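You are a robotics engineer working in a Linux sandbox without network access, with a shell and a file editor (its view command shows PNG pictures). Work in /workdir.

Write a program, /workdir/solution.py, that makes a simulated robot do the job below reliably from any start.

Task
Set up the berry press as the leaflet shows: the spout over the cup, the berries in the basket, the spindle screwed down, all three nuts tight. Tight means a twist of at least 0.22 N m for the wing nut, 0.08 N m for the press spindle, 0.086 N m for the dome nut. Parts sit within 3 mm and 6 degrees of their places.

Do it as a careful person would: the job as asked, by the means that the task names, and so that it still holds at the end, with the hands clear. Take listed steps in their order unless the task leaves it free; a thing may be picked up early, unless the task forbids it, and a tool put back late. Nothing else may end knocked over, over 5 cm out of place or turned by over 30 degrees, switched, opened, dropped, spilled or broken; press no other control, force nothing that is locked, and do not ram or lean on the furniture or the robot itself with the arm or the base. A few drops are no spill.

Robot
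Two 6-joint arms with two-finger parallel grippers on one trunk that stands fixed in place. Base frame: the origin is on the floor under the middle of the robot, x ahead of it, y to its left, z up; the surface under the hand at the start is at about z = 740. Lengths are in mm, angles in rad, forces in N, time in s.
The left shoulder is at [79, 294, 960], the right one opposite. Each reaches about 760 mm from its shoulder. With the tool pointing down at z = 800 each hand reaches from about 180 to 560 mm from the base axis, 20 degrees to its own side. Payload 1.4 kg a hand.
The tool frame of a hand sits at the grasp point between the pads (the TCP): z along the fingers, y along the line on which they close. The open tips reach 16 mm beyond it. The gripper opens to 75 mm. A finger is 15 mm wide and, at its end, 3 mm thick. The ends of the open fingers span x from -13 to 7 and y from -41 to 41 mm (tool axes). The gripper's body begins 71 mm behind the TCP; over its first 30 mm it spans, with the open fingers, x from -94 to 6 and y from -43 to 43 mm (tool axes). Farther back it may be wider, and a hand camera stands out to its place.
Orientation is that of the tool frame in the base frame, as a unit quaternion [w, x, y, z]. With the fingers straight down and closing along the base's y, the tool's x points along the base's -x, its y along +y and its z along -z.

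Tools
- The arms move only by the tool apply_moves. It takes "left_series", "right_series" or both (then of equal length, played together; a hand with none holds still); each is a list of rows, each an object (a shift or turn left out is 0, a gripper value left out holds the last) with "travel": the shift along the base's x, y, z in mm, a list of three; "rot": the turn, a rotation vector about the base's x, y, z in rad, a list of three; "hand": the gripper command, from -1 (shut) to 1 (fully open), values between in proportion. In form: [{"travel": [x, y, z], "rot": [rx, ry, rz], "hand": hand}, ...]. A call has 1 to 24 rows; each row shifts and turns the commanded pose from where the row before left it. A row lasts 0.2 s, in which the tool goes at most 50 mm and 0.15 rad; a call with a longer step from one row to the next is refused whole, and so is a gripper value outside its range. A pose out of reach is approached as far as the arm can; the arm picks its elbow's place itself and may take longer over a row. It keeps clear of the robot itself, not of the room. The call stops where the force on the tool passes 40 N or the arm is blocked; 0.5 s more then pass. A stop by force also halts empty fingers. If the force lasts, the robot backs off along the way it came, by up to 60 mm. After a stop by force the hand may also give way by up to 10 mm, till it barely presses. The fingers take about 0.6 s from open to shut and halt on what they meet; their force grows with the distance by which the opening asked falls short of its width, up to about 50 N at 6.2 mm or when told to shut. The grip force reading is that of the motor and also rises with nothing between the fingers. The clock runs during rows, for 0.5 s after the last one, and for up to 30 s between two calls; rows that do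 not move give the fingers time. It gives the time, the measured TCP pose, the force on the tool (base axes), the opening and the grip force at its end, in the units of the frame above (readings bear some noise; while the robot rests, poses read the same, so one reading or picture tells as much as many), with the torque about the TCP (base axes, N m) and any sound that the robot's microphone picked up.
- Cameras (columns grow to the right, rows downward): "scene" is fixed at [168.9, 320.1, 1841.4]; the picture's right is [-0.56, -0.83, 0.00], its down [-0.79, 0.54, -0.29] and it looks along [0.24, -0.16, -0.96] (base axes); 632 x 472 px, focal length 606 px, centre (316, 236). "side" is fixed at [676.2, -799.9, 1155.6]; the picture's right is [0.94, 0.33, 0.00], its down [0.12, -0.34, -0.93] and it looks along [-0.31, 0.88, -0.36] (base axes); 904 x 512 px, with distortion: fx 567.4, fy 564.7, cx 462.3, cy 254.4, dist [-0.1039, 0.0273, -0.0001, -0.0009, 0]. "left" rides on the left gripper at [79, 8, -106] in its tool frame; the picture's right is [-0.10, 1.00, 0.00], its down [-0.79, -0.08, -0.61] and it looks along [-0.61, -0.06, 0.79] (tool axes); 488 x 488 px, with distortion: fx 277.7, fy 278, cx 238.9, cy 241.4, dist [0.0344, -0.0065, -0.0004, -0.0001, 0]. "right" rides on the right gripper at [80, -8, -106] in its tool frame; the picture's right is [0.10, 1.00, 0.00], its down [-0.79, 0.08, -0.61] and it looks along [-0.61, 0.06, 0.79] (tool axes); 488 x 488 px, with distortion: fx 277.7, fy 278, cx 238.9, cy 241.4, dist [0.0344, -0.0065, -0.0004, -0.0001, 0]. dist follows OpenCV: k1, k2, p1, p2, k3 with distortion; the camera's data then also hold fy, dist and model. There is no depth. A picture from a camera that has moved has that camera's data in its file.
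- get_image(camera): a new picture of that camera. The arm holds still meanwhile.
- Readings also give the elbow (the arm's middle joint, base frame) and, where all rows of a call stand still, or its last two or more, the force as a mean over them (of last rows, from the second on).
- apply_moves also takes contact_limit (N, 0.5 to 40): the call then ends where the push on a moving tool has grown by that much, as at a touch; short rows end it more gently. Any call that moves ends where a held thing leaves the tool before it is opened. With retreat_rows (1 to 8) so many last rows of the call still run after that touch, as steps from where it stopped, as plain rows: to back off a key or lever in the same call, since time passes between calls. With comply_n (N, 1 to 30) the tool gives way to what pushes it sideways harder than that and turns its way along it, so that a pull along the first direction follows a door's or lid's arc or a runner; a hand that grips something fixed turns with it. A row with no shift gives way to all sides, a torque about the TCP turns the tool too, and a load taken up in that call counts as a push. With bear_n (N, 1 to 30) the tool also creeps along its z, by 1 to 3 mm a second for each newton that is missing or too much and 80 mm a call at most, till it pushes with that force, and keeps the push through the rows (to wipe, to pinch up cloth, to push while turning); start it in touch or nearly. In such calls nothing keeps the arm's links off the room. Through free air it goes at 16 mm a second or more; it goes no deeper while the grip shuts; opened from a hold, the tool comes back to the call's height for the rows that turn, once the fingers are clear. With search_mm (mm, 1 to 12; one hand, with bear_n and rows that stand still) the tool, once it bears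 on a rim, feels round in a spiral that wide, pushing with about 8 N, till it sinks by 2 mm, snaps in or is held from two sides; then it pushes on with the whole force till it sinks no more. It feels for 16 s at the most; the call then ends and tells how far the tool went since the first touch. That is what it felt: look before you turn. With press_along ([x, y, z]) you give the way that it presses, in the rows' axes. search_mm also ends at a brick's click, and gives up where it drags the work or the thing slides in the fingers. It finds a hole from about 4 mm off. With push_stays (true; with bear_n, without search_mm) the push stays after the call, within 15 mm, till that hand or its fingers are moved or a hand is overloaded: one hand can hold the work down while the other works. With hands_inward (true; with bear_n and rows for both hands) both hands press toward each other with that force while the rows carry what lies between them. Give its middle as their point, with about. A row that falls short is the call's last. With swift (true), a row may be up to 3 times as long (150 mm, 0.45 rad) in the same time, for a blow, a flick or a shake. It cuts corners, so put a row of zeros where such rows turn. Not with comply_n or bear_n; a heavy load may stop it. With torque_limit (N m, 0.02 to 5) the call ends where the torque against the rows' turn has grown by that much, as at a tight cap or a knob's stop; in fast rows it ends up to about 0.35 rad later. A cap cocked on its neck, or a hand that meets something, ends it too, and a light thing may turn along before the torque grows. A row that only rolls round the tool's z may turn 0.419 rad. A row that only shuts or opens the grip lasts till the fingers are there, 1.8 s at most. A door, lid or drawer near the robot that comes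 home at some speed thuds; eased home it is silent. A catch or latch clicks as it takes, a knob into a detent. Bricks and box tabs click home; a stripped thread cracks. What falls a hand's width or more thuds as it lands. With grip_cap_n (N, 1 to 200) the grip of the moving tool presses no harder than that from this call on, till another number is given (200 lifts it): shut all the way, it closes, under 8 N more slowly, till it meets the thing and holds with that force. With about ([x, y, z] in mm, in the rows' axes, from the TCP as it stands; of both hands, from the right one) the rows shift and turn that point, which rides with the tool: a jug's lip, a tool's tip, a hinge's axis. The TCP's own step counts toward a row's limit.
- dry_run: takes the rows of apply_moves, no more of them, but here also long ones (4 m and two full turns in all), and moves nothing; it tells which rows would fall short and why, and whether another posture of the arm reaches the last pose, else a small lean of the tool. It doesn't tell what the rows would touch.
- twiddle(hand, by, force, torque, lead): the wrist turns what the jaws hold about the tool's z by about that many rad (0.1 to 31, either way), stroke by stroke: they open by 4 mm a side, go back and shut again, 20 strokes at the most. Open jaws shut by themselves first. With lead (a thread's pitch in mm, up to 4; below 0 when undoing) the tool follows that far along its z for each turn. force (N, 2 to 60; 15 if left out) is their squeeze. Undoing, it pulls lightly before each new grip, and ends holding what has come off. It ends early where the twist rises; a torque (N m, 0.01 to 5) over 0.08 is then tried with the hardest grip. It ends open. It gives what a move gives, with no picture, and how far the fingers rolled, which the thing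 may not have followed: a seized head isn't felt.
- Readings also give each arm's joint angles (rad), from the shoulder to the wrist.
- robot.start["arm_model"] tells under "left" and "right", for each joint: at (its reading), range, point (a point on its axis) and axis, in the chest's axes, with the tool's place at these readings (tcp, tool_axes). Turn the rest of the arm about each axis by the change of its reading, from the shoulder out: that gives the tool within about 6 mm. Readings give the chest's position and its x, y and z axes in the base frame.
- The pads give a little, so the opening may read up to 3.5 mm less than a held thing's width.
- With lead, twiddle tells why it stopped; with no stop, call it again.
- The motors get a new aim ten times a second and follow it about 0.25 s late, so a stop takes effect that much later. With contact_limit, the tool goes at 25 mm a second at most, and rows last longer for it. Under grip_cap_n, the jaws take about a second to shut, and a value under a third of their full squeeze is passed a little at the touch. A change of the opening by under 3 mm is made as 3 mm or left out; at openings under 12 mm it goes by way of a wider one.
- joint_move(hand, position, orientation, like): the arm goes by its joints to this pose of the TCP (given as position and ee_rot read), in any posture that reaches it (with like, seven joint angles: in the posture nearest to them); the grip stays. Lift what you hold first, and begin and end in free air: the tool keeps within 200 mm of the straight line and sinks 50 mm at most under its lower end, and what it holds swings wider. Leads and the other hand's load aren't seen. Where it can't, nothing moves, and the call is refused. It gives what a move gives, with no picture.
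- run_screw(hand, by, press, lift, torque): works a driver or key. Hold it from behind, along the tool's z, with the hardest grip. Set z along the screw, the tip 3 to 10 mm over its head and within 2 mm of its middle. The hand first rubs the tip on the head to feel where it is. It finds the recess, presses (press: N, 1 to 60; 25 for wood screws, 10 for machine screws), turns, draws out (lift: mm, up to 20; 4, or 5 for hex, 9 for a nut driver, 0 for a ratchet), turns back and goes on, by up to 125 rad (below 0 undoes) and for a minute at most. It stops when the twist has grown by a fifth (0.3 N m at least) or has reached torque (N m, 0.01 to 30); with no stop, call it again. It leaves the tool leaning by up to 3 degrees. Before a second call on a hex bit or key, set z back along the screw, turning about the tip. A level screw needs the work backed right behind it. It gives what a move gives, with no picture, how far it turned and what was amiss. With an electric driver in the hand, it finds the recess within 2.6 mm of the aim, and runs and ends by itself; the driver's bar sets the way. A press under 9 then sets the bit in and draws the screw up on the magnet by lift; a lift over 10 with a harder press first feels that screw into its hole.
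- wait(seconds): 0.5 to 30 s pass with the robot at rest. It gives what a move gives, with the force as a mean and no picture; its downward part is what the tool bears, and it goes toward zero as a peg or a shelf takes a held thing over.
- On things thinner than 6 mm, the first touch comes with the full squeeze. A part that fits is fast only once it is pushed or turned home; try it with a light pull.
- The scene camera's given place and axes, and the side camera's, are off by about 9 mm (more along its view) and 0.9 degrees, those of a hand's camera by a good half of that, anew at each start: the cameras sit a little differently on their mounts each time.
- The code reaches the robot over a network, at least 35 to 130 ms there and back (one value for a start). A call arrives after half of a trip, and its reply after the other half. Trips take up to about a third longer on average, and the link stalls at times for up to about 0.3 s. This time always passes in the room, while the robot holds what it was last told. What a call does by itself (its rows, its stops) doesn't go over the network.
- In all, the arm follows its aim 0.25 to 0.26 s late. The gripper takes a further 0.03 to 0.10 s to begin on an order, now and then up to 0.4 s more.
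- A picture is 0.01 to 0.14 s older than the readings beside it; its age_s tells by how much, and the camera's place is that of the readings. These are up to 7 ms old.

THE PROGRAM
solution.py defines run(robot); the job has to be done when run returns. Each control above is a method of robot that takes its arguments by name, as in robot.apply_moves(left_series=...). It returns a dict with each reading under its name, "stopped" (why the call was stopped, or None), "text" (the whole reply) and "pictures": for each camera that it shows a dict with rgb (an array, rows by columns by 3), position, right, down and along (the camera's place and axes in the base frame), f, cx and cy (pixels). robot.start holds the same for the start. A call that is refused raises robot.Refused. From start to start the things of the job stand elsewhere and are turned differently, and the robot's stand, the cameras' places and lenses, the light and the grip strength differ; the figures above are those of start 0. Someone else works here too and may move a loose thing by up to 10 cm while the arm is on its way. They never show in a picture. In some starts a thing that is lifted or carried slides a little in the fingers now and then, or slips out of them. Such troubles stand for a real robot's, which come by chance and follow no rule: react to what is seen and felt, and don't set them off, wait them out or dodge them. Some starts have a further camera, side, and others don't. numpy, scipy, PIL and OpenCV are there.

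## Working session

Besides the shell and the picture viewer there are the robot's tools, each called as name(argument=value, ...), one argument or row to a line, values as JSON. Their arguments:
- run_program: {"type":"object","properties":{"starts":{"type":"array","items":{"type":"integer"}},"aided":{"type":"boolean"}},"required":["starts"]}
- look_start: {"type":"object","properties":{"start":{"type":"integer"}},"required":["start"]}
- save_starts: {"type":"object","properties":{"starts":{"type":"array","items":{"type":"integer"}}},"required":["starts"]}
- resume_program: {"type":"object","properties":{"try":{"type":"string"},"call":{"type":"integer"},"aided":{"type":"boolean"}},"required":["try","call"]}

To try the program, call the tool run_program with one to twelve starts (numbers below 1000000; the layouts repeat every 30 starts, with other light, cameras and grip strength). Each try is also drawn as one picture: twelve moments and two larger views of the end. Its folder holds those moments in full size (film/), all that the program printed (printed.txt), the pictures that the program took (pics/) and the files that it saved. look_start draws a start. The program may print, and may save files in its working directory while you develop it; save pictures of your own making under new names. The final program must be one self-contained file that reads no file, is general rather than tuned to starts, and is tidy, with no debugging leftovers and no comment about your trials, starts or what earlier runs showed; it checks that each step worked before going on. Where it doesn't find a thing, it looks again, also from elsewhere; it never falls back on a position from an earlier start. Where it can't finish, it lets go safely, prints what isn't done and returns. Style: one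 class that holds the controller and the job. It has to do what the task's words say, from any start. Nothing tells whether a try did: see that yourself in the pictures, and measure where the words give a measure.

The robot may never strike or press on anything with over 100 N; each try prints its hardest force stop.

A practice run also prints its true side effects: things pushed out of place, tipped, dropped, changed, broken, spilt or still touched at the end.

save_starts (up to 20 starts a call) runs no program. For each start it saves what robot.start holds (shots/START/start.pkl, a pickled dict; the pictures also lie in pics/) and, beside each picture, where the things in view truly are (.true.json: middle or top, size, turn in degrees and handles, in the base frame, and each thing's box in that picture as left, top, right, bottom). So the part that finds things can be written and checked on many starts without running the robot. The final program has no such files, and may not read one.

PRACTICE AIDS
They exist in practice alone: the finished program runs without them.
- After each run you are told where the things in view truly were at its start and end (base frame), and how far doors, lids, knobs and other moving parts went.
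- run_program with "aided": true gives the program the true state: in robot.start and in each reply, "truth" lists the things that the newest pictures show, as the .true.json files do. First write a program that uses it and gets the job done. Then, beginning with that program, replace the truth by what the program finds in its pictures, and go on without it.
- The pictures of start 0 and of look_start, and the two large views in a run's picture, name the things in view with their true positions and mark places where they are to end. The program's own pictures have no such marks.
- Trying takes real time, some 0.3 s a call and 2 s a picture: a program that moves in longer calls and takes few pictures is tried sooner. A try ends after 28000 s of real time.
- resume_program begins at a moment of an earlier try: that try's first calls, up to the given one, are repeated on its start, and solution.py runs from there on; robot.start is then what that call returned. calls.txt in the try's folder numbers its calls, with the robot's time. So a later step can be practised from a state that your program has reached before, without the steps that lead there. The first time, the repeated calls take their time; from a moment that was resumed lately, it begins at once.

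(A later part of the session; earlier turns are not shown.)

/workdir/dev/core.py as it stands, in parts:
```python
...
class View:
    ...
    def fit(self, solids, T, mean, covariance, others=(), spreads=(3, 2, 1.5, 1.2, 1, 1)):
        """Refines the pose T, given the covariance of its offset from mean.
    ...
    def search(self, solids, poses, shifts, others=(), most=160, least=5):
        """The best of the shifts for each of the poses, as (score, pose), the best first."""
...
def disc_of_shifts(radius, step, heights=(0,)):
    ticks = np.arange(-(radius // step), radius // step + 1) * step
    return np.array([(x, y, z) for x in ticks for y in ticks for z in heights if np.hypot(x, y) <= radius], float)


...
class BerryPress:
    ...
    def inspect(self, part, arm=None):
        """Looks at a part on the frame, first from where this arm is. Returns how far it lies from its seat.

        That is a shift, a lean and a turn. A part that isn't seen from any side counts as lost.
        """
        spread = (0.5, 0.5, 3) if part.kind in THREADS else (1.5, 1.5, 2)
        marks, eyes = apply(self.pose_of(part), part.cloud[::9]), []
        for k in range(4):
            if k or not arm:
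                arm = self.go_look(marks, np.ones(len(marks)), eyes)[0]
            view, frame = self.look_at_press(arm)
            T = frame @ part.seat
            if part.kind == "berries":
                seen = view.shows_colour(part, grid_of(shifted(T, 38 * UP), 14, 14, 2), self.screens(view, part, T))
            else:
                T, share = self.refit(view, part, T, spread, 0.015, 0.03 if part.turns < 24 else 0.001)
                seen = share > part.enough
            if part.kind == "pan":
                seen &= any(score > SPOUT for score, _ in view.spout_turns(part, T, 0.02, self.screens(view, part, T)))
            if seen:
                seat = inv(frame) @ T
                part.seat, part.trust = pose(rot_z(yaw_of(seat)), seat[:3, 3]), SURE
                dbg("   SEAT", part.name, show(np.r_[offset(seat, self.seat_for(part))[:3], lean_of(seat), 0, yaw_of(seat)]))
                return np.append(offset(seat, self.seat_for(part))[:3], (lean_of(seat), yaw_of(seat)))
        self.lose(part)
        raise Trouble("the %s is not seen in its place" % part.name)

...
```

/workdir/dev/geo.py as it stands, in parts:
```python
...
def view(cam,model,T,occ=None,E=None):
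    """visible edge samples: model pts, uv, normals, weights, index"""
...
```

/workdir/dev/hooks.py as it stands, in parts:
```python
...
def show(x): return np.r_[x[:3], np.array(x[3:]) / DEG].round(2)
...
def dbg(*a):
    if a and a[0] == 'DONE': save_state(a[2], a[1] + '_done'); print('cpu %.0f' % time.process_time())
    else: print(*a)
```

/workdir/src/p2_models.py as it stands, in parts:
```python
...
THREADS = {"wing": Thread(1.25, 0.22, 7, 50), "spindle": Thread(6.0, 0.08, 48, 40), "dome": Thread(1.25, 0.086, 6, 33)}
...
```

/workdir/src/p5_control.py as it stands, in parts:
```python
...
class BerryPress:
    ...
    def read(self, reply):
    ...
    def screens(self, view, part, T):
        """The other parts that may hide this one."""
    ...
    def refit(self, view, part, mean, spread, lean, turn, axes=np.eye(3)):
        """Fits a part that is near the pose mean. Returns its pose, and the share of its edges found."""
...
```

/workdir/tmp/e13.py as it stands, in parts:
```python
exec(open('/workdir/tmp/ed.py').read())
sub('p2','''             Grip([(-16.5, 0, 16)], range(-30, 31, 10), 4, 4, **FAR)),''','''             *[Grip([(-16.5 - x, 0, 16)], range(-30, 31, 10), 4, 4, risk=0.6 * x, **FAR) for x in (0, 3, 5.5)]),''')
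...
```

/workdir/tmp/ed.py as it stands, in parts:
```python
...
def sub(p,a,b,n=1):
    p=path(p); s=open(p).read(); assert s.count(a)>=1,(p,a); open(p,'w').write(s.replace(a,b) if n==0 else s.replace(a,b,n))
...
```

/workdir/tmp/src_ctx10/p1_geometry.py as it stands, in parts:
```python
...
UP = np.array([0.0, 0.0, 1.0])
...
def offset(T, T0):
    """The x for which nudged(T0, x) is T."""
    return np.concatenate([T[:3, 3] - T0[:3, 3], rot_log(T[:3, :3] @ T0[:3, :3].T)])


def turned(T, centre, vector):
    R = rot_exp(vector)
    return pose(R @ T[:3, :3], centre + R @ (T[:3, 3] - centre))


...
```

```bash
cd /workdir && cat src/p2_models* && cat dev/hooks.py && cat dev/build.py
```

```text
# ---------------------------------------------------------------- the parts and the fingers
# Each part has its origin at the middle of its underside. The frame's origin lies under the
# press axis, with the posts along x and the cup toward -y.

POST_X, POST_TOP, SHOULDER, PLATTER, RING_Y = 80.0, 180.6, 152.7, 52.3, -92.8
BASE_PLATE = [(-104.5, 59.7), (-104.5, -60), (-40, -127.5), (40, -127.5), (104.5, -60), (104.5, 59.7)]


def yoke_solids(z):
    return [prism(box(-93.7, 93.7, -11.9, 11.9), z, z + 15.5, (0.7, 1, 0.5), step=2.5, trim=1),
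            Lathe([(11.9, 15.5, 0.6), (11.9, 20.2, 1), (7.4, 20.2, 1), (7.4, 15.5, 0)], pose(p=z * UP), step=1.5),
            *[Lathe([(4.7, 15.6, 1.5)], pose(p=(x, 0, z))) for x in (-POST_X, POST_X)]]


SOLIDS = {
    "frame": [
        prism(BASE_PLATE, 3.5, 12, (0.3, 1, 0), step=4, trim=12),
        Lathe([(22.6, 15.5, 0.5), (22.6, 12, 0.3)], pose(p=(0, RING_Y, 0)), 0, 3),
        Lathe([(25, 12, 0), (25, 45.4, 0), (56.7, 45.4, 0.5), (56.7, PLATTER, 1), (0, PLATTER, 0)], outline=0),
        *[Lathe([(11, 12, 0), (11, 20.6, 0.5), (6.9, 25.4, 0.3), (6.9, SHOULDER, 1), (3.9, SHOULDER, 0.3),
                 (3.9, POST_TOP, 1), (0, POST_TOP, 0)], pose(p=(x, 0, 0)), step=2.5) for x in (-POST_X, POST_X)]],
    "cup": [Lathe([(0, 0, 0), (20.45, 0, 0.5), (24, 31.6, 0.5), (24.3, 33.1, -1), (23.9, 34.15, -1), (22.8, 34.6, -1),
                   (21.75, 34.15, -1), (21.3, 33.1, -1), (21.3, 31.6, 0), (17.2, 3, 0.3), (0, 3, 0)])],
    "pan": [
        Lathe([(0, 0, 0), (49.3, 0, 0.5), (50, 20, 1), (46.9, 20, 1), (46.9, 4.2, 0.5), (3.7, 4.2, 0.5),
               (3.7, 11, 1), (0, 11, 0)], step=2.5),
        prism(box(-9, 9, -82, -50), 1.3, 3.8, (0.5, 0.3, 0)),
        *[prism(box(x, x + 3, -82, -50), 3.8, 13, (0, 1, 0.5)) for x in (-9, 6)]],
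    "disc": [Lathe([(5.3, 0, 0.3), (26.5, 0, 0.6), (26.5, 9.2, 1), (5.3, 9.2, 1.5), (5.3, 0, 0)])],
    "basket": [Lathe([(27.1, 0, 0.3), (30, 0, 0.6), (30, 67, 1), (27.1, 67, 1), (27.1, 0, 0)])],
    "berries": [Lathe([(0, 0, 0), (19.3, 0, -1), (23, 4.1, -1), (24.1, 12.4, -1), (24.4, 25.6, -1), (22.3, 36.3, -1),
                       (13.7, 41, -1), (0, 41.5, 0)])],
    "plate": [Lathe([(0, 0, 0), (26.5, 0, 0.5), (26.5, 9, 1), (10, 9.9, 0.6), (10, 32, 1), (0, 32, 0)])],
    "yoke": yoke_solids(0),
    "wing": [
        Lathe([(0, 0, 0), (9, 0, 0.7), (9.2, 10.3, 1), (4.4, 10.3, 1), (4.4, 2, 0), (0, 2, 0)], step=1.5),
        *[prism([(8 * s, 2.4), (18.2 * s, 7.6), (20.6 * s, 18.8), (13.5 * s, 21.3), (8.3 * s, 11)], -2, 2,
                (1, 1, 1), pose(rot_x(PI / 2)), 1.5) for s in (-1, 1)]],
    "spindle": [Lathe([(0, 0, 0), (5.3, 0, 1), (6.8, 1.5, 0), (6.8, 44.2, 0.3), (13.1, 44.2, 1), (13.1, 56.1, 1),
                       (3.8, 56.1, 0.3), (3.8, 74, 1), (0, 74, 0)], step=1.5)],
    "handle": [
        Lathe([(4.4, 0, 0.5), (13.9, 0, 1), (13.9, 10, 0.6), (4.4, 10, 1), (4.4, 0, 0)], step=1.5),
        *[Lathe([(3.8, 13, 0), (3.85, 27.1, 0), (5.1, 30.1, 0), (5.1, 36.6, 0), (2.7, 38.5, 0.7), (0, 39, 0)],
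                pose(rot_z(k * PI / 2) @ rot_y(PI / 2), (0, 0, 5.2)), step=1.5) for k in range(4)]],
    "dome": [Lathe([(0, 0, 0), (9.5, 0, 1), (9.5, 7.9, 0.5), (9.05, 8.9, 0), (9.05, 12, 0.3), (6.9, 16, 0.3),
                    (4.6, 19.1, 0.3), (0, 19.1, 0)], step=1.2)],
    "leaflet": [prism([(-96, 0), (97, 0), (60, 265), (50, 265)], -210, 210, (1, 1, 1), pose(rot_z(PI / 2) @ rot_x(PI / 2)), 12)],
    "holder": [Lathe([(0, 0, 0), (28, 0, 0.6), (28, 25.8, 1), (7.8, 25.8, 1), (7.8, 4, 0.2), (0, 4, 0)])],
}

# How much brighter, redder and bluer than the table each kind of thing is on the whole, as logarithms.
STEEL, BRASS = (0, -0.12, 0.22), (-0.43, 0.135, -0.4)
TINTS = {"frame": (-0.66, 0.52, 0.16), "cup": (-0.1, -0.12, 0.25), "pan": STEEL, "disc": (-0.14, 0.07, -0.11),
         "basket": (-0.17, -0.03, 0.08), "berries": (-0.52, 0.43, 0.38), "plate": STEEL, "yoke": (-0.79, 0.56, 0.05),
         "wing": BRASS, "spindle": (-0.12, -0.06, 0.14), "handle": (-0.77, -0.04, 0.14), "dome": BRASS,
         "leaflet": (0.22, -0.04, 0.24), "holder": (-0.9, 0.25, 0.08)}

# The share of a kind's edges that has to show for a match to be more likely right than wrong.
SHARES = {"frame": 0.25, "cup": 0.32, "pan": 0.3, "disc": 0.35, "basket": 0.36, "berries": 0.33, "plate": 0.37, "yoke": 0.27,
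          "wing": 0.3, "spindle": 0.29, "handle": 0.28, "dome": 0.38, "leaflet": 0.17, "holder": 0.28}

# The order in which the kinds are sought in a picture: the plainest first, and together those that may be mixed up.
ROUNDS = [["frame"], ["leaflet"], ["yoke", "holder", "handle", "berries", "pan"], ["cup", "plate", "disc", "wing", "dome"],
          ["basket", "spindle"]]

# Sections of a finger in the tool frame: z and thickness at its front, x, y and z of its back edge.
FINGER = [(15, 2.95, 5.1, 0.06, 15), (8, 4.27, -3.5, 0.04, 14.42), (-2, 6.0, -10.56, 0.15, 7.37),
          (-12, 7.85, -16.35, 0.19, 1.09), (-28, 14.51, -24.57, 0.78, -7.79),
          (-44, 21.21, -32.81, 1.35, -16.75), (-56, 26.01, -40.34, 1.82, -25.32)]
ROBOT = Hull(STAND * list(product((-1, 1), repeat=3)))
RAIL = Hull([(x, y, z) for x in (-94, 9) for y in (-110, 110) for z in (-100, -55)])


def finger_solids(gap, pad=0.0):
    """Both fingers at this opening; with pad, widened by that much to mask what lies near them."""
    solids = []
    for s in (-1, 1):
        cuts = [np.array([(7.09, s * (gap / 2 + thick + pad), z + pad), (xb, s * (gap / 2 + yb - pad), zb + pad),
                          (7.09, s * (gap / 2 + 0.39 - 0.06 * z - pad), z + pad)]) for z, thick, xb, yb, zb in FINGER]
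        if pad:
            cuts.append(cuts[-1] + [(0, 0, -2), (-30, 0, -32), (0, 0, -2)])
            solids += [Hull(np.vstack(cuts[:4])), Hull(np.vstack(cuts[3:]))]
            continue
        for a, b in zip(cuts, cuts[1:]):
            lines = [line(p, q, w, 1.5) for p, q, w in zip(a, b, (1, 1, 0.3))]
            solids.append(Hull(np.vstack([a, b]), lines + [line(a[0], a[2], 3, 1.5)] * (a is cuts[0])))
    return solids


def pinch(point, heading, tilt, depth):
    """The tool's pose that has the middle of the pads at point, and the tips depth below it."""
    R = aim(0, tilt)
    ahead, _, height = R @ np.transpose([(7.1, 0, -20), (7.1, 0, 15.3), (-3.5, 0, 14.4), (-11, 0, 7), (-11, 0, -20)])
    tip = height.argmin()
    level = height[tip] + depth
    middle = np.mean([np.interp(level, height[tip::way], ahead[tip::way]) for way in (1, -1)])
    return pose(rot_z(heading), point) @ pose(R, (-middle, 0, -level))


class Grip:
    """A way to pinch a part as it lies on the table.

    The pads go to one of the points, at one of the headings and tilts (in degrees), and the tips reach
    depth below it; grounded tips then rest on something. The hand comes in open by width + spare.
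    """

    def __init__(self, points, headings, depth, width, spare=22, squeeze=200, grounded=True, risk=0,
                 tilts=(-25, -12, 0, 15, 25, 35, 42, 48, 52)):
        self.width, self.spare, self.squeeze, self.grounded, self.risk = width, spare, squeeze, grounded, risk
        self.height, self.open = points[0][2], min(width + spare, 75)
        self.pinches = np.array([pinch(point, np.arctan2(point[1], point[0]) * (width == 3) + heading * DEG, tilt * DEG, depth)
                                 for point in points for heading in headings for tilt in tilts])
        self.grasps = self.strains = None

    def fits(self, gap):
        """Whether the fingers, shut to this opening, have the part between them."""
        return max(self.width - 5, 0.8) < gap < self.width + 4


FAR = dict(grounded=False, tilts=(25, 40, 48, 53, 57, 59, 61))
RIM = [48.5 * rot_z(a * DEG)[:, 0] + 14 * UP for a in range(-45, 226, 15)]
COLLAR = 12.5

# For each part: how many turns leave it alike, its weight, the grip that sets it in its place,
# and shallow or askew grips that only serve to bring it nearer.
HANDLING = {
    "cup": (24, 0.5, Grip([(0, 0, 22)], [0], 13, 44, 20, 25, False)),
    "pan": (1, 2.1, Grip(RIM, [-90, 90], 7.5, 3, grounded=False)),
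    "disc": (24, 0.2, Grip([(0, 0, 5.5)], [0], 5.5, 53, 20)),
    "basket": (24, 1.5, Grip([(0, 0, 50)], [0], 13, 60, 15, 25, False)),
    "berries": (24, 0.4, Grip([(0, 0, 29)], [0], 6, 47, 24, 5, False)),
    "plate": (24, 0.7, Grip([(0, 0, 21)], [0], 11.5, 20, 18), Grip([(0, 0, 27)], [0], 7, 20, **FAR)),
    "yoke": (2, 4.6, Grip([(x, 0, 9) for x in (0, -30, 30, -60, 60, -84, 84)], [0], 9, 24),
             Grip([(0, 0, 18.5)], range(45, 136, 9), 3, 24, 14, tilts=FAR["tilts"])),
    "wing": (2, 0.2, Grip([(0, 0, 5.5)], [0], 5.5, 18.4), Grip([(0, 0, 5.5)], [-36, -18, 18, 36], 5.5, 18.4, 26),
             *[Grip([(-16.5 - x, 0, 16)], range(-30, 31, 10), 4, 4, risk=0.6 * x, **FAR) for x in (0, 3, 5.5)]),
    "spindle": (24, 1.0, Grip([(COLLAR, 0, 12)], [0, 180], 12, 26, tilts=(-36, -25, -12, 0, 15, 30, 42, 48, 52)),
                Grip([(COLLAR, 0, 12)], [-22, 22, 158, 202], 12, 26, 28),
                Grip([(COLLAR - 1.3, 0, 23)], [*range(-120, -59, 10), *range(60, 121, 10)], 3, 12, **FAR)),
    "handle": (4, 0.5, Grip([(0, 0, 5.5)], [45], 5.5, 27.8, 18)),
    "dome": (24, 0.2, Grip([(0, 0, 6)], [0], 6, 19)),
}

# The leaflet's steps: the part that each one sits on and its place from there, the heights above
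# that place at which it enters and at which it is let go, and how far it may lie aside.
Step = namedtuple("Step", "on place entry release play")
STEPS = {
    "cup": Step(None, (0, RING_Y, 12), 3.5, 0, 1.5),
    "pan": Step(None, (0, 0, PLATTER), 6.3, 0, 1.5),
    "disc": Step("pan", (0, 0, 4), 6.8, 0, 1.5),
    "basket": Step("disc", (0, 0, 0), 9.2, 0, 1.5),
    "berries": Step("basket", (0, 0, 9.2), 58, 40, 5),
    "plate": Step("basket", (0, 0, 50.5), 16.5, 0, 1.5),
    "yoke": Step(None, (0, 0, SHOULDER), POST_TOP - SHOULDER, 0, 1.5),
    "wing 1": Step(None, (-POST_X, 0, SHOULDER + 15.5), 12.4, 7.8, 1.5),
    "wing 2": Step(None, (POST_X, 0, SHOULDER + 15.5), 12.4, 7.8, 1.5),
    "spindle": Step(None, (0, 0, SHOULDER - 12), 32.2, 24.3, 1.5),
    "handle": Step("spindle", (0, 0, 56.1), 17.9, 0, 1.5),
    "dome": Step("spindle", (0, 0, 66.9), 7.1, 7.1, 1.5),
}

# A thread's pitch, the twist that makes it tight, the height on the part at which the fingers
# turn it, and the opening at which they go round it.
Thread = namedtuple("Thread", "pitch tight grip open")
THREADS = {"wing": Thread(1.25, 0.22, 7, 50), "spindle": Thread(6.0, 0.08, 48, 40), "dome": Thread(1.25, 0.086, 6, 33)}
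RESTS = {"spindle": pose(rot_y(81.6 * DEG), (-37, 0, 6.5))}


class Part:
    """A thing on the table. It lies at spot (x, y, yaw), sits at seat in the frame, or is in a hand."""

    def __init__(self, name, slot):
        self.name, self.kind, self.slot = name, name.split()[0], slot
        self.solids, self.rest = SOLIDS[self.kind], RESTS.get(self.kind, pose())
        self.step, self.enough = STEPS.get(name), {"frame": 0.42, "berries": 0.27, "spindle": 0.25}.get(name, 0.33)
        self.spot = self.seat = None
        self.trust, self.caught = 0.0, False
        self.points = np.vstack([solid.edges(eye)[:, :3] for solid in self.solids for eye in 900 * np.eye(3)])
        self.cloud = self.points[::len(self.points) // 90 + 1]
        self.size, self.centre = norm(self.points, axis=1).max(), self.points.mean(0)
        self.top = apply(self.rest, self.points)[:, 2].max()
        self.radius = norm(apply(self.rest, self.points)[:, :2], axis=1).max()
        self.tint = np.array(TINTS[self.kind])
        self.turns, self.weight, *self.grips = HANDLING.get(self.kind, (24 if name == "holder" else 1, 0))
        self.grip = self.grips[0] if self.grips else None
        self.yaws = 1 if self.kind in RESTS else self.turns
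        self.alike = np.array([pose(rot_z(2 * PI * k / self.turns)) for k in range(self.turns)])
        for grip in self.grips:
            grip.grasps = self.alike[:None if grip is self.grip else self.yaws] @ (inv(self.rest) @ grip.pinches)[:, None]
            grip.strains = (self.weight * np.cross(grip.pinches[:, :3, 3], grip.pinches[:, :3, 1])[:, 2] / 170) ** 2 + grip.risk

    def footprint(self, T):
        """Evenly spaced points round the outline that the part has from above at the pose T."""
        corners = cv2.convexHull(apply(T, self.points)[:, :2].astype(np.float32))[:, 0] @ (1, 1j)
        corners = np.append(corners, corners[0])
        marks = np.append(0, np.cumsum(np.abs(np.diff(corners))))
        return planar(np.interp(np.linspace(0, marks[-1], int(marks[-1] / 25) + 9)[1:], marks, corners))

    def spot_at(self, T):
        """The spot of the part at the pose T, turned as little from its known spot as its symmetry allows."""
        T, known = T @ inv(self.rest), 0 if self.spot is None else self.spot[2]
        return np.array([*T[:2, 3], known + wrap(yaw_of(T) - known, 2 * PI / self.yaws) * (self.yaws < 24)])

    def lift(self, grip):
        """How far above its hold the hand hovers on the table."""
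        return max(45.0, self.top - grip.height + 35)

import sys, pickle, time, os, traceback
ORDER = list(STEPS)
np.set_printoptions(precision=2, suppress=True, linewidth=200)
sys.stdout = open('out.txt', 'w', buffering=1)
NAMES = {'berry press frame': 'frame', 'enamel juice cup': 'cup', 'spouted juice pan': 'pan', 'grooved drain disc': 'disc',
         'perforated press basket': 'basket', 'muslin berry parcel': 'berries', 'pressing plate': 'plate', 'press yoke': 'yoke',
         'cross handle': 'handle', 'wing nut': 'wing', 'press spindle': 'spindle', 'dome nut': 'dome', 'spindle holder': 'holder', 'leaflet': 'leaflet'}
def truth_spots(things):
    out = {}
    for t in things:
        k = NAMES.get(t['name'], t['name']); c = np.array(t['centre']); R = rot_z(t['yaw'] * DEG)
        if k == 'wing': k = 'wing 2' if 'wing 1' in out else 'wing 1'
        p = c + R @ [0, {'frame': 34, 'pan': 16}.get(k, 0), 0]
        out[k] = np.array([p[0], p[1], (t['yaw'] - 90 * (k == 'spindle')) * DEG])
    return out
class Counting:
    def __init__(s, robot): s.r = robot; s.n = 0; s.start = robot.start; s.Refused = robot.Refused; s.log = []; s.truth = robot.start.get('truth'); s.t = 0
    def __getattr__(s, k):
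        f = getattr(s.r, k)
        def g(**kw):
            r = f(**kw); s.n += 1
            if 'truth' in r and r['truth']: s.truth = r['truth']
            s.t = r.get('time_s', s.t)
            with open('calls.pkl', 'ab') as fh: pickle.dump((s.n, k, kw, {a: b for a, b in r.items() if a != 'pictures'}), fh)
            if r.get('stopped'): print('   !! call', s.n, k, 'stopped:', r['stopped'])
            snd = [l for l in r.get('text', '').split('\n') if 'sound' in l or 'heard' in l]
            if snd: print('   !! call', s.n, snd)
            return r
        return g
def overlay(view, items, name, sc=2):
    im = cv2.resize(view.rgb[:, :, ::-1], None, fx=sc, fy=sc, interpolation=cv2.INTER_CUBIC)
    for px, col in zip(items, [(0, 255, 0), (255, 255, 0), (255, 0, 255), (0, 255, 255)] * 5):
        for u, v in px:
            cv2.circle(im, (int(((u + .5) * sc - .5) * 16), int(((v + .5) * sc - .5) * 16)), 9, col, -1, cv2.LINE_AA, 4)
    os.makedirs('ov', exist_ok=True); cv2.imwrite('ov/%s.jpg' % name, im, [1, 88])
def show(x): return np.r_[x[:3], np.array(x[3:]) / DEG].round(2)
def _true_rel(j, part, T):
    if not j.robot.truth or part.spot is not None: return ''
    th = [t for t in j.robot.truth if NAMES.get(t['name']) == part.kind]; F = truth_spots(j.robot.truth).get('frame')
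    if not th or F is None or getattr(j, '_seen', None) is None: return ''
    mid = {'pan': (0, -16, 10)}.get(part.kind, (0, 0, part.points[:, 2].max() / 2))
    mine = apply(inv(j._seen) @ T, mid); t = min(th, key=lambda t: norm(apply(inv(flat(*F)), t['centre']) - mine))
    return 'ERR %s tilt %s' % (j._seen[:3, :3] @ (mine - apply(inv(flat(F[0], F[1], F[2] + wrap(yaw_of(j._seen) - F[2]).clip(-0.009, 0.009))), t['centre'])), t['tilt'])
_lap = BerryPress.look_at_press
def _lap2(j, arm, name=None):
    j._seen = None; v, j._seen = _lap(j, arm, name); return v, j._seen
BerryPress.look_at_press = _lap2
def _note(j, view, part, T, others, share, x, chi):
    if not hasattr(view, 'tag'): view.tag = '%04d' % j.robot.n; view.items = []
    view.items.append(view.samples(part.solids, T, others)[1]); overlay(view, view.items, view.tag)
    print('   see', view.tag, part.name, 'share %.2f chi %.1f' % (share, chi), show(x), _true_rel(j, part, T))
    os.makedirs('fits', exist_ok=True)
    with open('fits/%s.pkl' % view.tag, 'ab') as f:
        pickle.dump(dict(part=part.name, T=T, cam=view.T, share=share, tools=[(a.name, a.tool(), a.gap, a.load and a.load.name) for a in j.arms],
                         others={p.name: j.pose_of(p) for p in j.parts.values()}, seated=[p.name for p in j.parts.values() if p.seat is not None]), f)
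BerryPress.note = _note
def save_state(j, name, **extra):
    d = {k: v for k, v in vars(j).items() if not callable(v) and k not in ('robot', 'reply', 'parts', 'arms', 'left', 'right', 'frame')}
    parts = {k: {a: v for a, v in vars(p).items() if a not in ('solids', 'grip', 'grips', 'cloud', 'grasps', 'size', 'points', 'step', 'enough', 'alike', 'top', 'radius', 'tint', 'weight', 'centre')} for k, p in j.parts.items()}
    class P(pickle.Pickler):
        def persistent_id(s, o): return o.name if isinstance(o, (Arm, Part)) else [(p.name, p.grips.index(o) if o in p.grips else 0) for p in j.parts.values() if o in p.grips or p.name == 'dome'][0] if isinstance(o, Grip) else None
    os.makedirs('ck', exist_ok=True)
    with open('ck/%s.pkl' % name, 'wb') as f: P(f).dump((d, [dict(vars(a)) for a in j.arms], parts, extra, j.robot.n))
    print('CHECKPOINT', name, 'call', j.robot.n, 't', j.robot.t)
def load_state(j, run, name):
    import glob
    class U(pickle.Unpickler):
        def persistent_load(s, k): return j.parts[k[0]].grips[k[1]] if isinstance(k, tuple) else j.left if k == 'left' else j.right if k == 'right' else j.parts[k]
    d, arms, parts, extra, n = U(open(sorted(glob.glob('/workdir/runs/%s*/ck/%s.pkl' % (run, name)))[0], 'rb')).load()
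    vars(j).update(d); j.robot.n = n
    for a, v in zip(j.arms, arms): vars(a).update(v)
    if 'yoke' not in parts or ('yoke_solids' in globals() and parts['yoke']['seat'] is not None and name not in ('x',) and ('_done' in name and ORDER.index(name[:-5]) >= ORDER.index('yoke') or any(parts[k]['seat'] is not None for k in ('wing 1',)))):
        j.frame.solids = SOLIDS['frame'] + yoke_solids(SHOULDER); j.parts.pop('yoke', None); parts.pop('yoke', None)
    for k, v in parts.items(): vars(j.parts[k]).update({a: b for a, b in v.items() if a != 'grip'})
    return extra
def true_of(j, *names, cam='scene'):
    j.robot.get_image(camera=cam)
    for t in j.robot.truth:
        if NAMES.get(t['name']) in names: print('   TRUE', {k: v for k, v in t.items() if k not in ('box', 'size')})
def dbg(*a):
    if a and a[0] == 'DONE': save_state(a[2], a[1] + '_done'); print('cpu %.0f' % time.process_time())
    else: print(*a)
import glob,sys
src=''.join(open(f).read() for f in sorted(glob.glob('/workdir/src/p*.py')))
open('/workdir/dev/core.py','w').write(src)
if len(sys.argv)>1 and sys.argv[1]=='final':
    open('/workdir/solution.py','w').write(src)
elif len(sys.argv)>1:
    open('/workdir/solution.py','w').write(src+'\n'+open('/workdir/dev/hooks.py').read()+'\n'+open(sys.argv[1]).read())
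```

```bash
cd /workdir && ls -t tmp/*.py | head -8 && grep -l "0.11" tmp/*.py | head; cat $(ls -t $(grep -l "disc_of_shifts(11" tmp/*.py) | head -1); cat tmp/ed.py
```

```text
tmp/t61.py
tmp/t60.py
tmp/t59.py
tmp/t58.py
tmp/t57.py
tmp/t56.py
tmp/t55.py
tmp/t52.py
exec(open('/workdir/dev/replay.py').read())
M=current(); globals().update({k:v for k,v in M.items() if k[0]!='_'})
exec(open('/workdir/dev/recs.py').read())
import time
MID={'cup':(0,0,17),'pan':(0,-16,10),'disc':(0,0,4.6),'basket':(0,0,33.5),'plate':(0,0,16),'yoke':(0,0,10),'handle':(0,0,5)}
for kind in sys.argv[1:]:
    R=[r for r in records(kind,most=0) if r['true'] is not None and not r['held']]; p=Part(kind,None); rows=[]; t=time.time()
    for r in R:
        v=r['view']; T0=r['T']; turn=.03 if p.turns<24 else .001
        T,_,sh=v.fit(p.solids,T0,T0,np.diag([1.5,1.5,2,.015,.015,turn])**2,r['others'])
        poses=[nudged(T,np.array([0,0,0,*a,0])) for a in ((0,0),(.11,0),(-.11,0),(0,.11),(0,-.11))]
        found=v.search(p.solids,poses,disc_of_shifts(11,1,(0,3,6)),r['others'])
        X,_,s2=max((v.fit(p.solids,s,s,np.diag([3,3,3,.06,.06,turn])**2,r['others']) for _,s in found[:3]),key=lambda f:f[2])
        e,e2=(norm(apply(Y,MID[kind])-r['true']) for Y in (T,X)); rows.append((sh,s2,e,e2))
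        if s2>sh+.06 or e>4: print('  ',r['run'],r['n'],'tilt',r['tilt'],'share %.2f rival %.2f err %.1f %.1f lean %.1f'%(sh,s2,e,e2,lean_of(X)/DEG))
    rows=np.array(rows); print(kind,len(R),'share min %.2f mean %.2f'%(rows[:,0].min(),rows[:,0].mean()),'err',rows[:,2].mean().round(2),'%.2fs'%((time.time()-t)/len(R)))
import re,glob,os
os.chdir('/workdir')
def path(p): return p if '/' in p else glob.glob('/workdir/src/%s*.py'%p)[0]
def sub(p,a,b,n=1):
    p=path(p); s=open(p).read(); assert s.count(a)>=1,(p,a); open(p,'w').write(s.replace(a,b) if n==0 else s.replace(a,b,n))
def between(p,a,b,new):
    p=path(p); s=open(p).read(); assert a in s,(p,a); i=s.index(a); assert not b or b in s[i:],(p,b); k=s.index(b,i) if b else len(s); open(p,'w').write(s[:i]+new+s[k:])
```

```bash
cd /workdir && cat src/p3_vision*
```

```text
# ---------------------------------------------------------------- pictures

class View:
    """A picture with the pose of its camera, and the means to fit known solids to it."""

    def __init__(self, picture, T=None):
        axes = np.stack([picture["right"], picture["down"], picture["along"]], 1)
        self.T = pose(rot_nearest(axes), picture["position"]) if T is None else T
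        self.focal = np.array([picture["f"], picture.get("fy", picture["f"])])
        self.centre = np.array([picture["cx"], picture["cy"]])
        self.dist = np.array(picture.get("dist", np.zeros(5)), float)
        self.rgb = np.asarray(picture["rgb"])
        self.smooth = cv2.GaussianBlur(self.rgb.astype(np.float32), (0, 0), 0.6)
        self.blockers = [([ROBOT], pose())]
        self.strengths, self.levels = None, {}

    def coarser(self, factor):
        """The same view with pixels that are about this many times as large."""
        factor = 1.3 ** max(round(np.log(factor) / np.log(1.3)), 0)
        if factor not in self.levels:
            view = self.levels[factor] = copy(self)
            view.smooth = cv2.resize(self.smooth, None, fx=1 / factor, fy=1 / factor, interpolation=cv2.INTER_AREA)
            view.focal, view.centre, view.strengths = self.focal / factor, (self.centre + 0.5) / factor - 0.5, None
        self.levels[factor].T = self.T
        return self.levels[factor]

    def project(self, points):
        local = (np.asarray(points, float) - self.T[:3, 3]) @ self.T[:3, :3]
        depth = np.maximum(local[..., 2], 1e-3)
        x, y = local[..., 0] / depth, local[..., 1] / depth
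        r = np.minimum(x * x + y * y, 3)
        k1, k2, p1, p2, k3 = self.dist
        g = 1 + r * (k1 + r * (k2 + r * k3))
        u, v = x * g + 2 * p1 * x * y + p2 * (r + 2 * x * x), y * g + p1 * (r + 2 * y * y) + 2 * p2 * x * y
        return np.stack([u, v], -1) * self.focal + self.centre

    def inside(self, pixels, margin=3):
        return ((pixels > margin) & (pixels < np.array(self.smooth.shape[1::-1]) - 1 - margin)).all(-1)

    def tints(self, points):
        """Brightness, redness and blueness, as logarithms, toward a grid of points; NaN beyond the picture."""
        pixels = self.project(points).astype(np.float32)
        red, green, blue = np.moveaxis(np.log(cv2.remap(self.smooth, pixels, None, cv2.INTER_LINEAR) + 10), -1, 0)
        return np.where(self.inside(pixels)[..., None], np.stack([green, red - green, blue - green], -1), np.nan)

    def behind(self, things, points):
        """Which of the points are hidden by any of the things, given as (solids, pose)."""
        hit = np.zeros(points.shape[:-1], bool)
        for solids, T in things:
            back = inv(T)
            hit[~hit] = hidden(solids, apply(back, points[~hit]), apply(back, self.T[:3, 3]))
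        return hit

    def samples(self, solids, T, others=()):
        """The visible edge points of solids at T: points, pixels, normals in the picture, weights."""
        eye = self.T[:3, 3]
        local_eye = apply(inv(T), eye)
        rows = np.vstack([solid.edges(local_eye) for solid in solids])
        points = apply(T, rows[:, :3])
        pixels = self.project(points)
        seen = self.inside(pixels) & ((points - eye) @ self.T[:3, 2] > 15)
        seen[seen] = ~self.behind([(solids, T), *self.blockers, *others], points[seen])
        rows, pixels = rows[seen], pixels[seen]
        tangent = self.project(apply(T, rows[:, :3] + 0.2 * rows[:, 3:6])) - pixels
        length = norm(tangent, axis=1) + 1e-9
        normals = np.stack([tangent[:, 1], -tangent[:, 0]], 1) / length[:, None]
        return points[seen], pixels, normals, rows[:, 6] * np.minimum(5 * length, 1)

    def nearest_edges(self, pixels, normals, spread):
        """For each pixel, how far along its normal the likeliest edge lies, and how clear it is."""
        reach = np.ceil(2.2 * spread)
        steps = np.arange(-reach - 0.5, reach + 0.6, 0.5)
        colour = 0
        for aside in (-1.2, 0, 1.2):
            grid = pixels[:, None] + steps[:, None] * normals[:, None] + aside * (normals[:, None, ::-1] * (-1, 1))
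            colour = colour + cv2.remap(self.smooth, grid.astype(np.float32), None, cv2.INTER_LINEAR,
                                        borderMode=cv2.BORDER_REPLICATE) / 3
        slope = (colour[:, 2:] - colour[:, :-2]) / (colour.mean(1, keepdims=True) + 15)
        grey = slope.mean(2, keepdims=True)
        g = np.sqrt(grey[..., 0] ** 2 + 3 * ((slope - grey) ** 2).sum(2))
        left, mid, right, steps = g[:, :-2], g[:, 1:-1], g[:, 2:], steps[2:-2]
        peak = mid * ((mid >= left) & (mid > right))
        best = np.arange(len(g)), (peak / (peak + 0.12) * np.exp(-0.5 * (steps / spread) ** 2)).argmax(1)
        bend = np.minimum(left[best] - 2 * mid[best] + right[best], -1e-6)
        distance = steps[best[1]] + 0.25 * np.clip((left[best] - right[best]) / bend, -1, 1)
        return distance, peak[best] ** 2 / (peak[best] ** 2 + 0.07 ** 2)

    def fit(self, solids, T, mean, covariance, others=(), spreads=(3, 2, 1.5, 1.2, 1, 1)):
        """Refines the pose T, given the covariance of its offset from mean.

        Returns the pose, the covariance that is left, and the share of the visible edges that was
        found. Edges may all seem a little too far out or in, which is allowed for as a seventh unknown.
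        """
        prior = np.zeros((7, 7))
        prior[:6, :6], prior[6, 6] = inv(covariance), 1 / 0.15 ** 2
        for spread in spreads:
            points, pixels, normals, weights = self.samples(solids, T, others)
            if len(points) < 12:
                return T, covariance, 0.0
            distance, clear = self.nearest_edges(pixels, normals, spread)
            G = np.stack([((self.project(points + 0.01 * e) - pixels) * normals).sum(1) * 100 for e in np.eye(3)], 1)
            outward = pixels - pixels.mean(0)
            swell = (outward * normals).sum(1) / norm(outward, axis=1).mean()
            J = np.column_stack([G, np.cross(points - T[:3, 3], G), swell])
            x, x0 = np.zeros(7), np.append(offset(T, mean), 0)
            for _ in range(5):
                trust = weights * clear / (1 + (2 * (distance - J @ x) / spread) ** 2) ** 1.5 / spread ** 2
                left = inv(J.T * trust @ J + prior)
                x = left @ (J.T * trust @ distance - prior @ x0)
            T = nudged(T, x[:6])
        found = weights * clear * np.exp(-0.5 * ((distance - J @ x) / 0.8) ** 2)
        return T, left[:6, :6], found.sum() / weights.sum()

    def hunt(self, solids, T, mean, covariance, others):
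        """Like fit, for a large thing whose pose is doubtful: the best fit from many leans and turns round T."""
        leans = np.arange(-5, 5.1, 2.5) * DEG
        poses = [nudged(T, np.array([0, 0, 0, *turn])) for turn in product(leans, leans, leans[::2])]
        found = self.coarser(2.2).search(solids, poses, disc_of_shifts(30, 3, (-16, 0, 16)), others)
        fits = [self.fit(solids, start, mean, covariance, others, (5, 4, 3, 2, 1.5, 1, 1)) for _, start in found[:6]]
        return max(fits, key=lambda fit: fit[2], default=(T, covariance, 0.0))

    def edge_strengths(self):
        """How clear an edge lies at each pixel, for each of twelve directions of its normal."""
        if self.strengths is None:
            image = cv2.GaussianBlur(self.smooth, (0, 0), 0.5)
            level = cv2.GaussianBlur(image, (0, 0), 3) + 15
            slopes = [cv2.Sobel(image, cv2.CV_32F, dx, 1 - dx, scale=1 / 8) / level for dx in (1, 0)]
            greys = [s.mean(2, keepdims=True) for s in slopes]
            gx, gy = (np.concatenate([g, 1.73 * (s - g)], 2) for s, g in zip(slopes, greys))
            xx, yy, xy = (gx * gx).sum(2), (gy * gy).sum(2), (gx * gy).sum(2)
            turns = [(float(np.cos(a)), float(np.sin(a))) for a in np.arange(12) * PI / 12]
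            across = [np.sqrt(np.maximum(c * c * xx + s * s * yy + 2 * c * s * xy, 0)) for c, s in turns]
            clean = [np.maximum(across[k] - 1.5 * across[k - 6], 0) for k in range(12)]
            self.strengths = np.stack([cv2.GaussianBlur(g / (g + 0.04), (0, 0), 1.0) for g in clean])
        return self.strengths

    def search(self, solids, poses, shifts, others=(), most=160, least=5):
        """The best of the shifts for each of the poses, as (score, pose), the best first."""
        strengths, found = self.edge_strengths(), []
        for T in poses:
            points, _, normals, weights = self.samples(solids, T, others)
            if len(points) < 12:
                continue
            some = np.linspace(0, len(points) - 1, min(most, len(points))).astype(int)
            bins = np.rint(np.arctan2(normals[some, 1], normals[some, 0]) * 12 / PI).astype(int) % 12
            pixels = np.rint(self.project(points[some] + shifts[:, None])).astype(int)
            u, v = (np.clip(pixels[..., i], 0, strengths.shape[2 - i] - 1) for i in (0, 1))
            scores = strengths[bins, v, u] @ weights[some] / (weights[some].sum() + least)
            found.append((scores.max(), shifted(T, shifts[scores.argmax()])))
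        return sorted(found, key=lambda item: -item[0])

    def judge(self, part, T, share, others):
        """The log odds that a part lies at T, from the share of its edges found and the colours in and round it."""
        eye, corners = self.T[:3, 3], apply(T, part.points)
        shadow = eye + (corners - eye) * ((eye[2] - TABLE) / np.maximum(eye[2] - corners[:, 2:], 0.4 * (eye[2] - TABLE)))
        low, high = shadow.min(0)[:2], shadow.max(0)[:2]
        step = max(1.0, (high - low).max() / 70)
        grid = grid_of(flat(*(low + high) / 2, z=TABLE - 1), *(high - low) / 2 + 30 * step, step)
        tints = self.tints(grid)
        inside, clear = self.behind([(part.solids, T)], grid), np.isfinite(tints[..., 0])
        near = cv2.distanceTransform(np.uint8(~inside), cv2.DIST_L2, 3) * step < 14 + 0.1 * part.radius
        clear[near] &= ~self.behind([*self.blockers, *others], grid[near])
        body, rim = inside & clear, near & ~inside & clear
        if body.sum() < 20 or rim.sum() < 20:
            return -np.inf
        contrast = contrasts(tints)
        alike = likeness(contrast, part.tint)
        stray = norm((contrast[body].mean(0) - part.tint) / ((0.13, 0.022, 0.03) + (0, 0.12, 0.17) * np.abs(part.tint)))
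        colours = (5 * alike[body].mean() - 4 * min(alike[rim].sum() / body.sum(), 1) - 1.2 * min(stray, 6)
                   + 4.2 * woodiness(contrast[rim], 0, 0.08).mean() - 5.4)
        return 13.5 * (share - SHARES[part.kind]) + colours * (0.35 if part.kind == "basket" else 1)

    def shown(self, part, T, others):
        """The share of a part at T that is in the picture and behind nothing else."""
        points = apply(T, part.cloud)
        return (self.inside(self.project(points)) & ~self.behind([*self.blockers, *others], points)).mean()

    def grain(self, point):
        """The size of a pixel at a point."""
        return norm(point - self.T[:3, 3]) / self.focal[0]

    def blobs(self, part, grid, contrast, others, most=10):
        """The places on the table at which the colour is most like a part's, from a grid of contrasts 3 mm apart."""
        scale = max(0.15 * (18 if part.kind == "spindle" else min(part.radius, 25 + 0.25 * part.radius)), 1.33)
        alike = likeness(contrast, part.tint).astype(np.float32)
        middle, n = cv2.GaussianBlur(alike, (0, 0), scale), part.radius / 3 + part.top / 6 + scale
        ways = [np.rint(n * rot_z(k * PI / 12)[:2, 0]).astype(int) for k in range(12)]
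        through = np.max([np.minimum(np.roll(middle, way, (0, 1)), np.roll(middle, -way, (0, 1))) for way in ways], 0)
        response = middle - 0.5 * cv2.GaussianBlur(alike, (0, 0), 2.5 * scale) - 0.7 * through
        peaks = (response == cv2.dilate(response, np.ones((int(5 * scale) | 1,) * 2))) & (response > 0.1)
        points, eye = grid[peaks][np.argsort(-response[peaks])], self.T[:3, 3]
        points = points[~self.behind([*self.blockers, *others], points)][:most]
        return eye + (points - eye) * (1 - 0.4 * part.top / (eye[2] - TABLE))

    def match(self, part, point, reach, others):
        """How a part lies best on the table within reach of a point, and how at quite another turn: (odds, pose)."""
        grain = self.grain(point)
        step, period = max(part.radius / 20, 1.2, grain, reach / 25), 2 * PI / part.yaws
        yaws = np.arange(0, period, min(2 * step / part.radius, 0.25)) if part.yaws < 24 else [0]
        coarse = self.coarser(step / grain / 1.3)
        covariance = np.diag([5, 5, 3, 0.01, 0.01, 0.1 if part.yaws < 24 else 0.001]) ** 2
        found = coarse.search(part.solids, [flat(*point[:2], yaw) @ part.rest for yaw in yaws], disc_of_shifts(reach, step), others, 100)
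        matches = []
        while found and len(matches) < 2:
            start = found[0][1]
            T = coarse.fit(part.solids, start, start, covariance, others, (2, 1.5, 1))[0]
            T, _, share = self.fit(part.solids, T, start, covariance, others)
            matches.append((self.judge(part, T, share, others), T))
            if matches[0][0] < -2:
                break
            if part.kind == "pan" and len(matches) == 1:
                return self.spouts(part, T, covariance, others)
            found = [item for item in found if abs(wrap(offset(item[1], T)[5], period)) > period / 4]
        return matches

    def match_near(self, part, T, others):
        """How a part lies best close to the pose T, which may be a little off in every way: (odds, pose)."""
        turns = np.arange(-2, 3) * 0.05 if part.yaws < 24 else [0]
        found = self.search(part.solids, [turned(T, T[:3, 3], turn * UP) for turn in turns], disc_of_shifts(24, 1.5, (-6, 0, 6)), others)
        if not found:
            return -np.inf, T
        covariance = np.diag([12, 12, 4, 0.02, 0.02, 0.1 if part.yaws < 24 else 0.001]) ** 2
        T, _, share = self.fit(part.solids, found[0][1], T, covariance, others)
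        odds = max(self.judge(part, T, share, others), 20 * (share - 0.68))
        return odds - 3 * (part.kind == "pan"), T

    def shows_colour(self, part, points, others):
        """Whether those of a grid of points on a part that are in view mostly have its colour."""
        wood = wood_tint(self.tints(grid_of(flat(*points[0, 0, :2]), 240, 240, 8)))
        tints = self.tints(points)[~self.behind([*self.blockers, *others], points)][:, 1:] - wood
        tints = tints[np.isfinite(tints[:, 0])]
        dbg("   colour", len(tints), np.median(tints, 0) if len(tints) else None)
        return len(tints) > 25 and np.median(tints @ unit(part.tint[1:])) > 0.5 * norm(part.tint[1:])

    def spout_turns(self, pan, T, span, others):
        """A pan whose bowl lies at T, turned by up to span: (score of the spout's edges, pose), the best first."""
        turns = [T @ pose(rot_z(yaw)) for yaw in np.arange(-span, span, min(span / 25, 0.04))]
        return self.search(pan.solids[1:], turns, np.zeros((1, 3)), [*others, (pan.solids[:1], T)], least=40)

    def spouts(self, pan, T, covariance, others):
        """Matches for a pan whose bowl lies at T, with the two likeliest turns of its spout."""
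        found, matches = self.spout_turns(pan, T, PI, others), []
        while found and len(matches) < 2:
            T, _, share = self.fit(pan.solids, found[0][1], found[0][1], covariance, others)
            matches.append((min(self.judge(pan, T, share, others), 0.5 + 30 * max(found[0][0] - 0.15, 0)), T))
            found = [item for item in found if abs(offset(item[1], T)[5]) > 0.5]
        return matches


def disc_of_shifts(radius, step, heights=(0,)):
    ticks = np.arange(-(radius // step), radius // step + 1) * step
    return np.array([(x, y, z) for x in ticks for y in ticks for z in heights if np.hypot(x, y) <= radius], float)


def grid_of(T, half_x, half_y, step):
    """Points on the x-y plane of the pose T, rows along x and columns along y."""
    x, y = np.meshgrid(np.arange(-half_x, half_x + 1, step), np.arange(-half_y, half_y + 1, step), indexing="ij")
    return apply(T, np.stack([x, y, 0 * x], -1))


def wood_tint(tints):
    """The table's redness and blueness in this light, from tints that mostly show it."""
    tint = np.array(WOOD)
    for spread in (0.12, 0.07, 0.05, 0.05):
        weights = woodiness(tints, tint, spread)
        tint = (np.nansum(tints[..., 1:] * weights[..., None], (0, 1)) + WOOD) / (weights.sum() + 1)
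    return tint


def woodiness(tints, tint, spread=0.05):
    """How much each of the tints is like the table's, from 0 to 1."""
    return np.nan_to_num(np.exp(-0.5 * (((tints[..., 1:] - tint) / (0.7 * spread, spread)) ** 2).sum(-1)))


def contrasts(tints):
    """A grid of tints less those of the bare table round each."""
    weights = woodiness(tints, wood_tint(tints))[..., None] + 1e-9
    sums = np.dstack([np.nan_to_num(tints) * weights, weights])
    sums = cv2.resize(cv2.GaussianBlur(sums[::2, ::2], (0, 0), 6), sums.shape[1::-1]) + 0.01 * sums.sum((0, 1)) / weights.sum()
    return tints - sums[..., :3] / sums[..., 3:]


def likeness(contrast, tint):
    """How likely each contrast is to come from a thing of this tint, rather than from the table or something else."""
    spread, grain = (0.35, 0.045, 0.06) + (0, 0.35, 0.4) * np.abs(tint), np.array([0.15, 0.025, 0.035])
    own = np.exp(-0.5 * (((contrast - tint) / spread) ** 2).sum(-1))
    table = np.exp(-0.5 * ((contrast / grain) ** 2).sum(-1)) * (spread / grain).prod()
    return np.nan_to_num(own / (own + table + 0.03))


def find_table(view, step=6):
    """The spot of the table top, with its x pointing away from the robot, from its colour and its edges."""
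    tint = wood_tint(view.tints(grid_of(flat(520, 0), 160, 350, step)))
    rows, columns = (2 * TABLE_HALF / step).astype(int)
    best = (-np.inf,)
    for yaw in np.arange(-75, 75, 1.0) * DEG:
        grid = grid_of(flat(0, 0, yaw) @ pose(p=(550, 0, 0)), 600, 1000, step)
        tints = view.tints(grid)
        votes = np.where(np.isnan(tints[..., 0]), 0, np.minimum(woodiness(tints, tint), 0.4) - 0.1)
        score = cv2.blur(votes, (columns, rows), borderType=cv2.BORDER_CONSTANT)
        for axis, length, apart in ((0, (columns, 2), rows), (1, (2, rows), columns)):
            slope = np.nan_to_num(norm(np.gradient(tints * (1, 2, 2), axis=axis), axis=2))
            edge = cv2.blur(np.minimum(slope, 0.15), length, borderType=cv2.BORDER_CONSTANT)
            score += 0.25 * (np.roll(edge, apart // 2, axis) + np.roll(edge, -apart // 2, axis))
        best = max(best, (score.max(), *grid.reshape(-1, 3)[score.argmax(), :2], yaw))
    return np.array(best[1:])
```

```bash
cd /workdir && cat > tmp/e1.py <<'EOF'
exec(open('/workdir/tmp/ed.py').read())
sub('p3','''    def edge_strengths(self):''','''    def fit_askew(self, solids, T, turn, others):
        """The best fit of solids that may be well aside of the pose T, raised or leaning: (pose, share of edges found)."""
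        poses = [turned(T, T[:3, 3], 0.11 * lean) for lean in (0 * UP, *np.eye(3)[:2], *-np.eye(3)[:2])]
        found = self.search(solids, poses, disc_of_shifts(11, 1, (0, 3, 6)), others)
        covariance = np.diag([3, 3, 3, 0.06, 0.06, turn]) ** 2
        fits = [self.fit(solids, start, start, covariance, others)[::2] for _, start in found[:3]]
        return max(fits, key=lambda fit: fit[1], default=(T, 0.0))

    def edge_strengths(self):''')
sub('p7','''        spread = (0.5, 0.5, 3) if part.kind in THREADS else (1.5, 1.5, 2)
''','''        spread, turn = (0.5, 0.5, 3) if part.kind in THREADS else (1.5, 1.5, 2), 0.03 if part.turns < 24 else 0.001
''')
sub('p7','''                T, share = self.refit(view, part, T, spread, 0.015, 0.03 if part.turns < 24 else 0.001)
                seen = share > part.enough
''','''                T, share = self.refit(view, part, T, spread, 0.015, turn)
                if share < 0.7 and part.kind not in THREADS:
                    askew, askew_share = view.fit_askew(part.solids, T, turn, self.screens(view, part, T))
                    dbg("   askew %.2f %.2f" % (share, askew_share), show(offset(askew, T)))
                    if askew_share > share + 0.25:
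                        T, share = askew, askew_share
                seen = share > part.enough
''')
sub('p2','{"frame": 0.42, "berries": 0.27, "spindle": 0.25}','{"frame": 0.42, "cup": 0.42, "berries": 0.27, "spindle": 0.25}')
EOF
python3 tmp/e1.py && cat src/p1_geometry.py | sed -n 1,110p && cp -r src tmp/src_ctx12 && python3 dev/build.py dev/t_f.py && python3 -c "import solution"; rm -f out.txt
```

```text
"""Sets up the berry press as its leaflet shows.

Every part is found by fitting its known edges to the pictures. The same fits calibrate the
hand cameras and the arms' joint readings, and steer each part onto its seat. The frame is
drawn within reach first, and parts that no hand can take straight to it are handed on by
way of the table. Lengths are in mm, angles in rad; poses are 4 x 4 matrices.
"""
from collections import namedtuple
from copy import copy
from functools import partial
from itertools import product

import cv2
import numpy as np
from numpy.linalg import inv, norm
from scipy.spatial import ConvexHull

PI = np.pi
DEG = PI / 180
UP = np.array([0.0, 0.0, 1.0])
DOWN = np.diag([-1.0, 1.0, -1.0])
TABLE = 740.0
TABLE_HALF = np.array([320.0, 600.0])
STAND = np.array([169.0, 438.0, 854.0])
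WOOD = (0.235, -0.41)


# ---------------------------------------------------------------- poses

def rot_x(a):
    c, s = np.cos(a), np.sin(a)
    return np.array([[1, 0, 0], [0, c, -s], [0, s, c]])


def rot_y(a):
    c, s = np.cos(a), np.sin(a)
    return np.array([[c, 0, s], [0, 1, 0], [-s, 0, c]])


def rot_z(a):
    c, s = np.cos(a), np.sin(a)
    return np.array([[c, -s, 0], [s, c, 0], [0, 0, 1]])


def rot_exp(vector):
    return cv2.Rodrigues(np.array(vector, float))[0]


def rot_log(R):
    v = np.array([R[2, 1] - R[1, 2], R[0, 2] - R[2, 0], R[1, 0] - R[0, 1]]) / 2
    s, c = norm(v), (np.trace(R) - 1) / 2
    if s < 1e-6:
        return v if c > 0 else cv2.Rodrigues(np.ascontiguousarray(R))[0].ravel()
    return v * np.arctan2(s, c) / s


def rot_nearest(M):
    u, _, v = np.linalg.svd(M)
    return u @ v


def pose(R=None, p=(0, 0, 0)):
    T = np.eye(4)
    if R is not None:
        T[:3, :3] = R
    T[:3, 3] = p
    return T


def flat(x, y, yaw=0.0, z=TABLE):
    """The pose of something that stands upright."""
    return pose(rot_z(yaw), (x, y, z))


def apply(T, points):
    return np.asarray(points, float) @ T[:3, :3].T + T[:3, 3]


def shifted(T, d):
    T = T.copy()
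    T[..., :3, 3] += d
    return T


def nudged(T, x):
    """T shifted by x[:3] and turned by x[3:] about its own origin, along the outer axes."""
    return pose(rot_exp(x[3:]) @ T[:3, :3], T[:3, 3] + x[:3])


def offset(T, T0):
    """The x for which nudged(T0, x) is T."""
    return np.concatenate([T[:3, 3] - T0[:3, 3], rot_log(T[:3, :3] @ T0[:3, :3].T)])


def turned(T, centre, vector):
    R = rot_exp(vector)
    return pose(R @ T[:3, :3], centre + R @ (T[:3, 3] - centre))


def unit(v):
    return v / max(norm(v), 1e-9)


def wrap(a, period=2 * PI):
    return (a + period / 2) % period - period / 2


def yaw_of(T):
    return np.arctan2(T[1, 0], T[0, 0])
```

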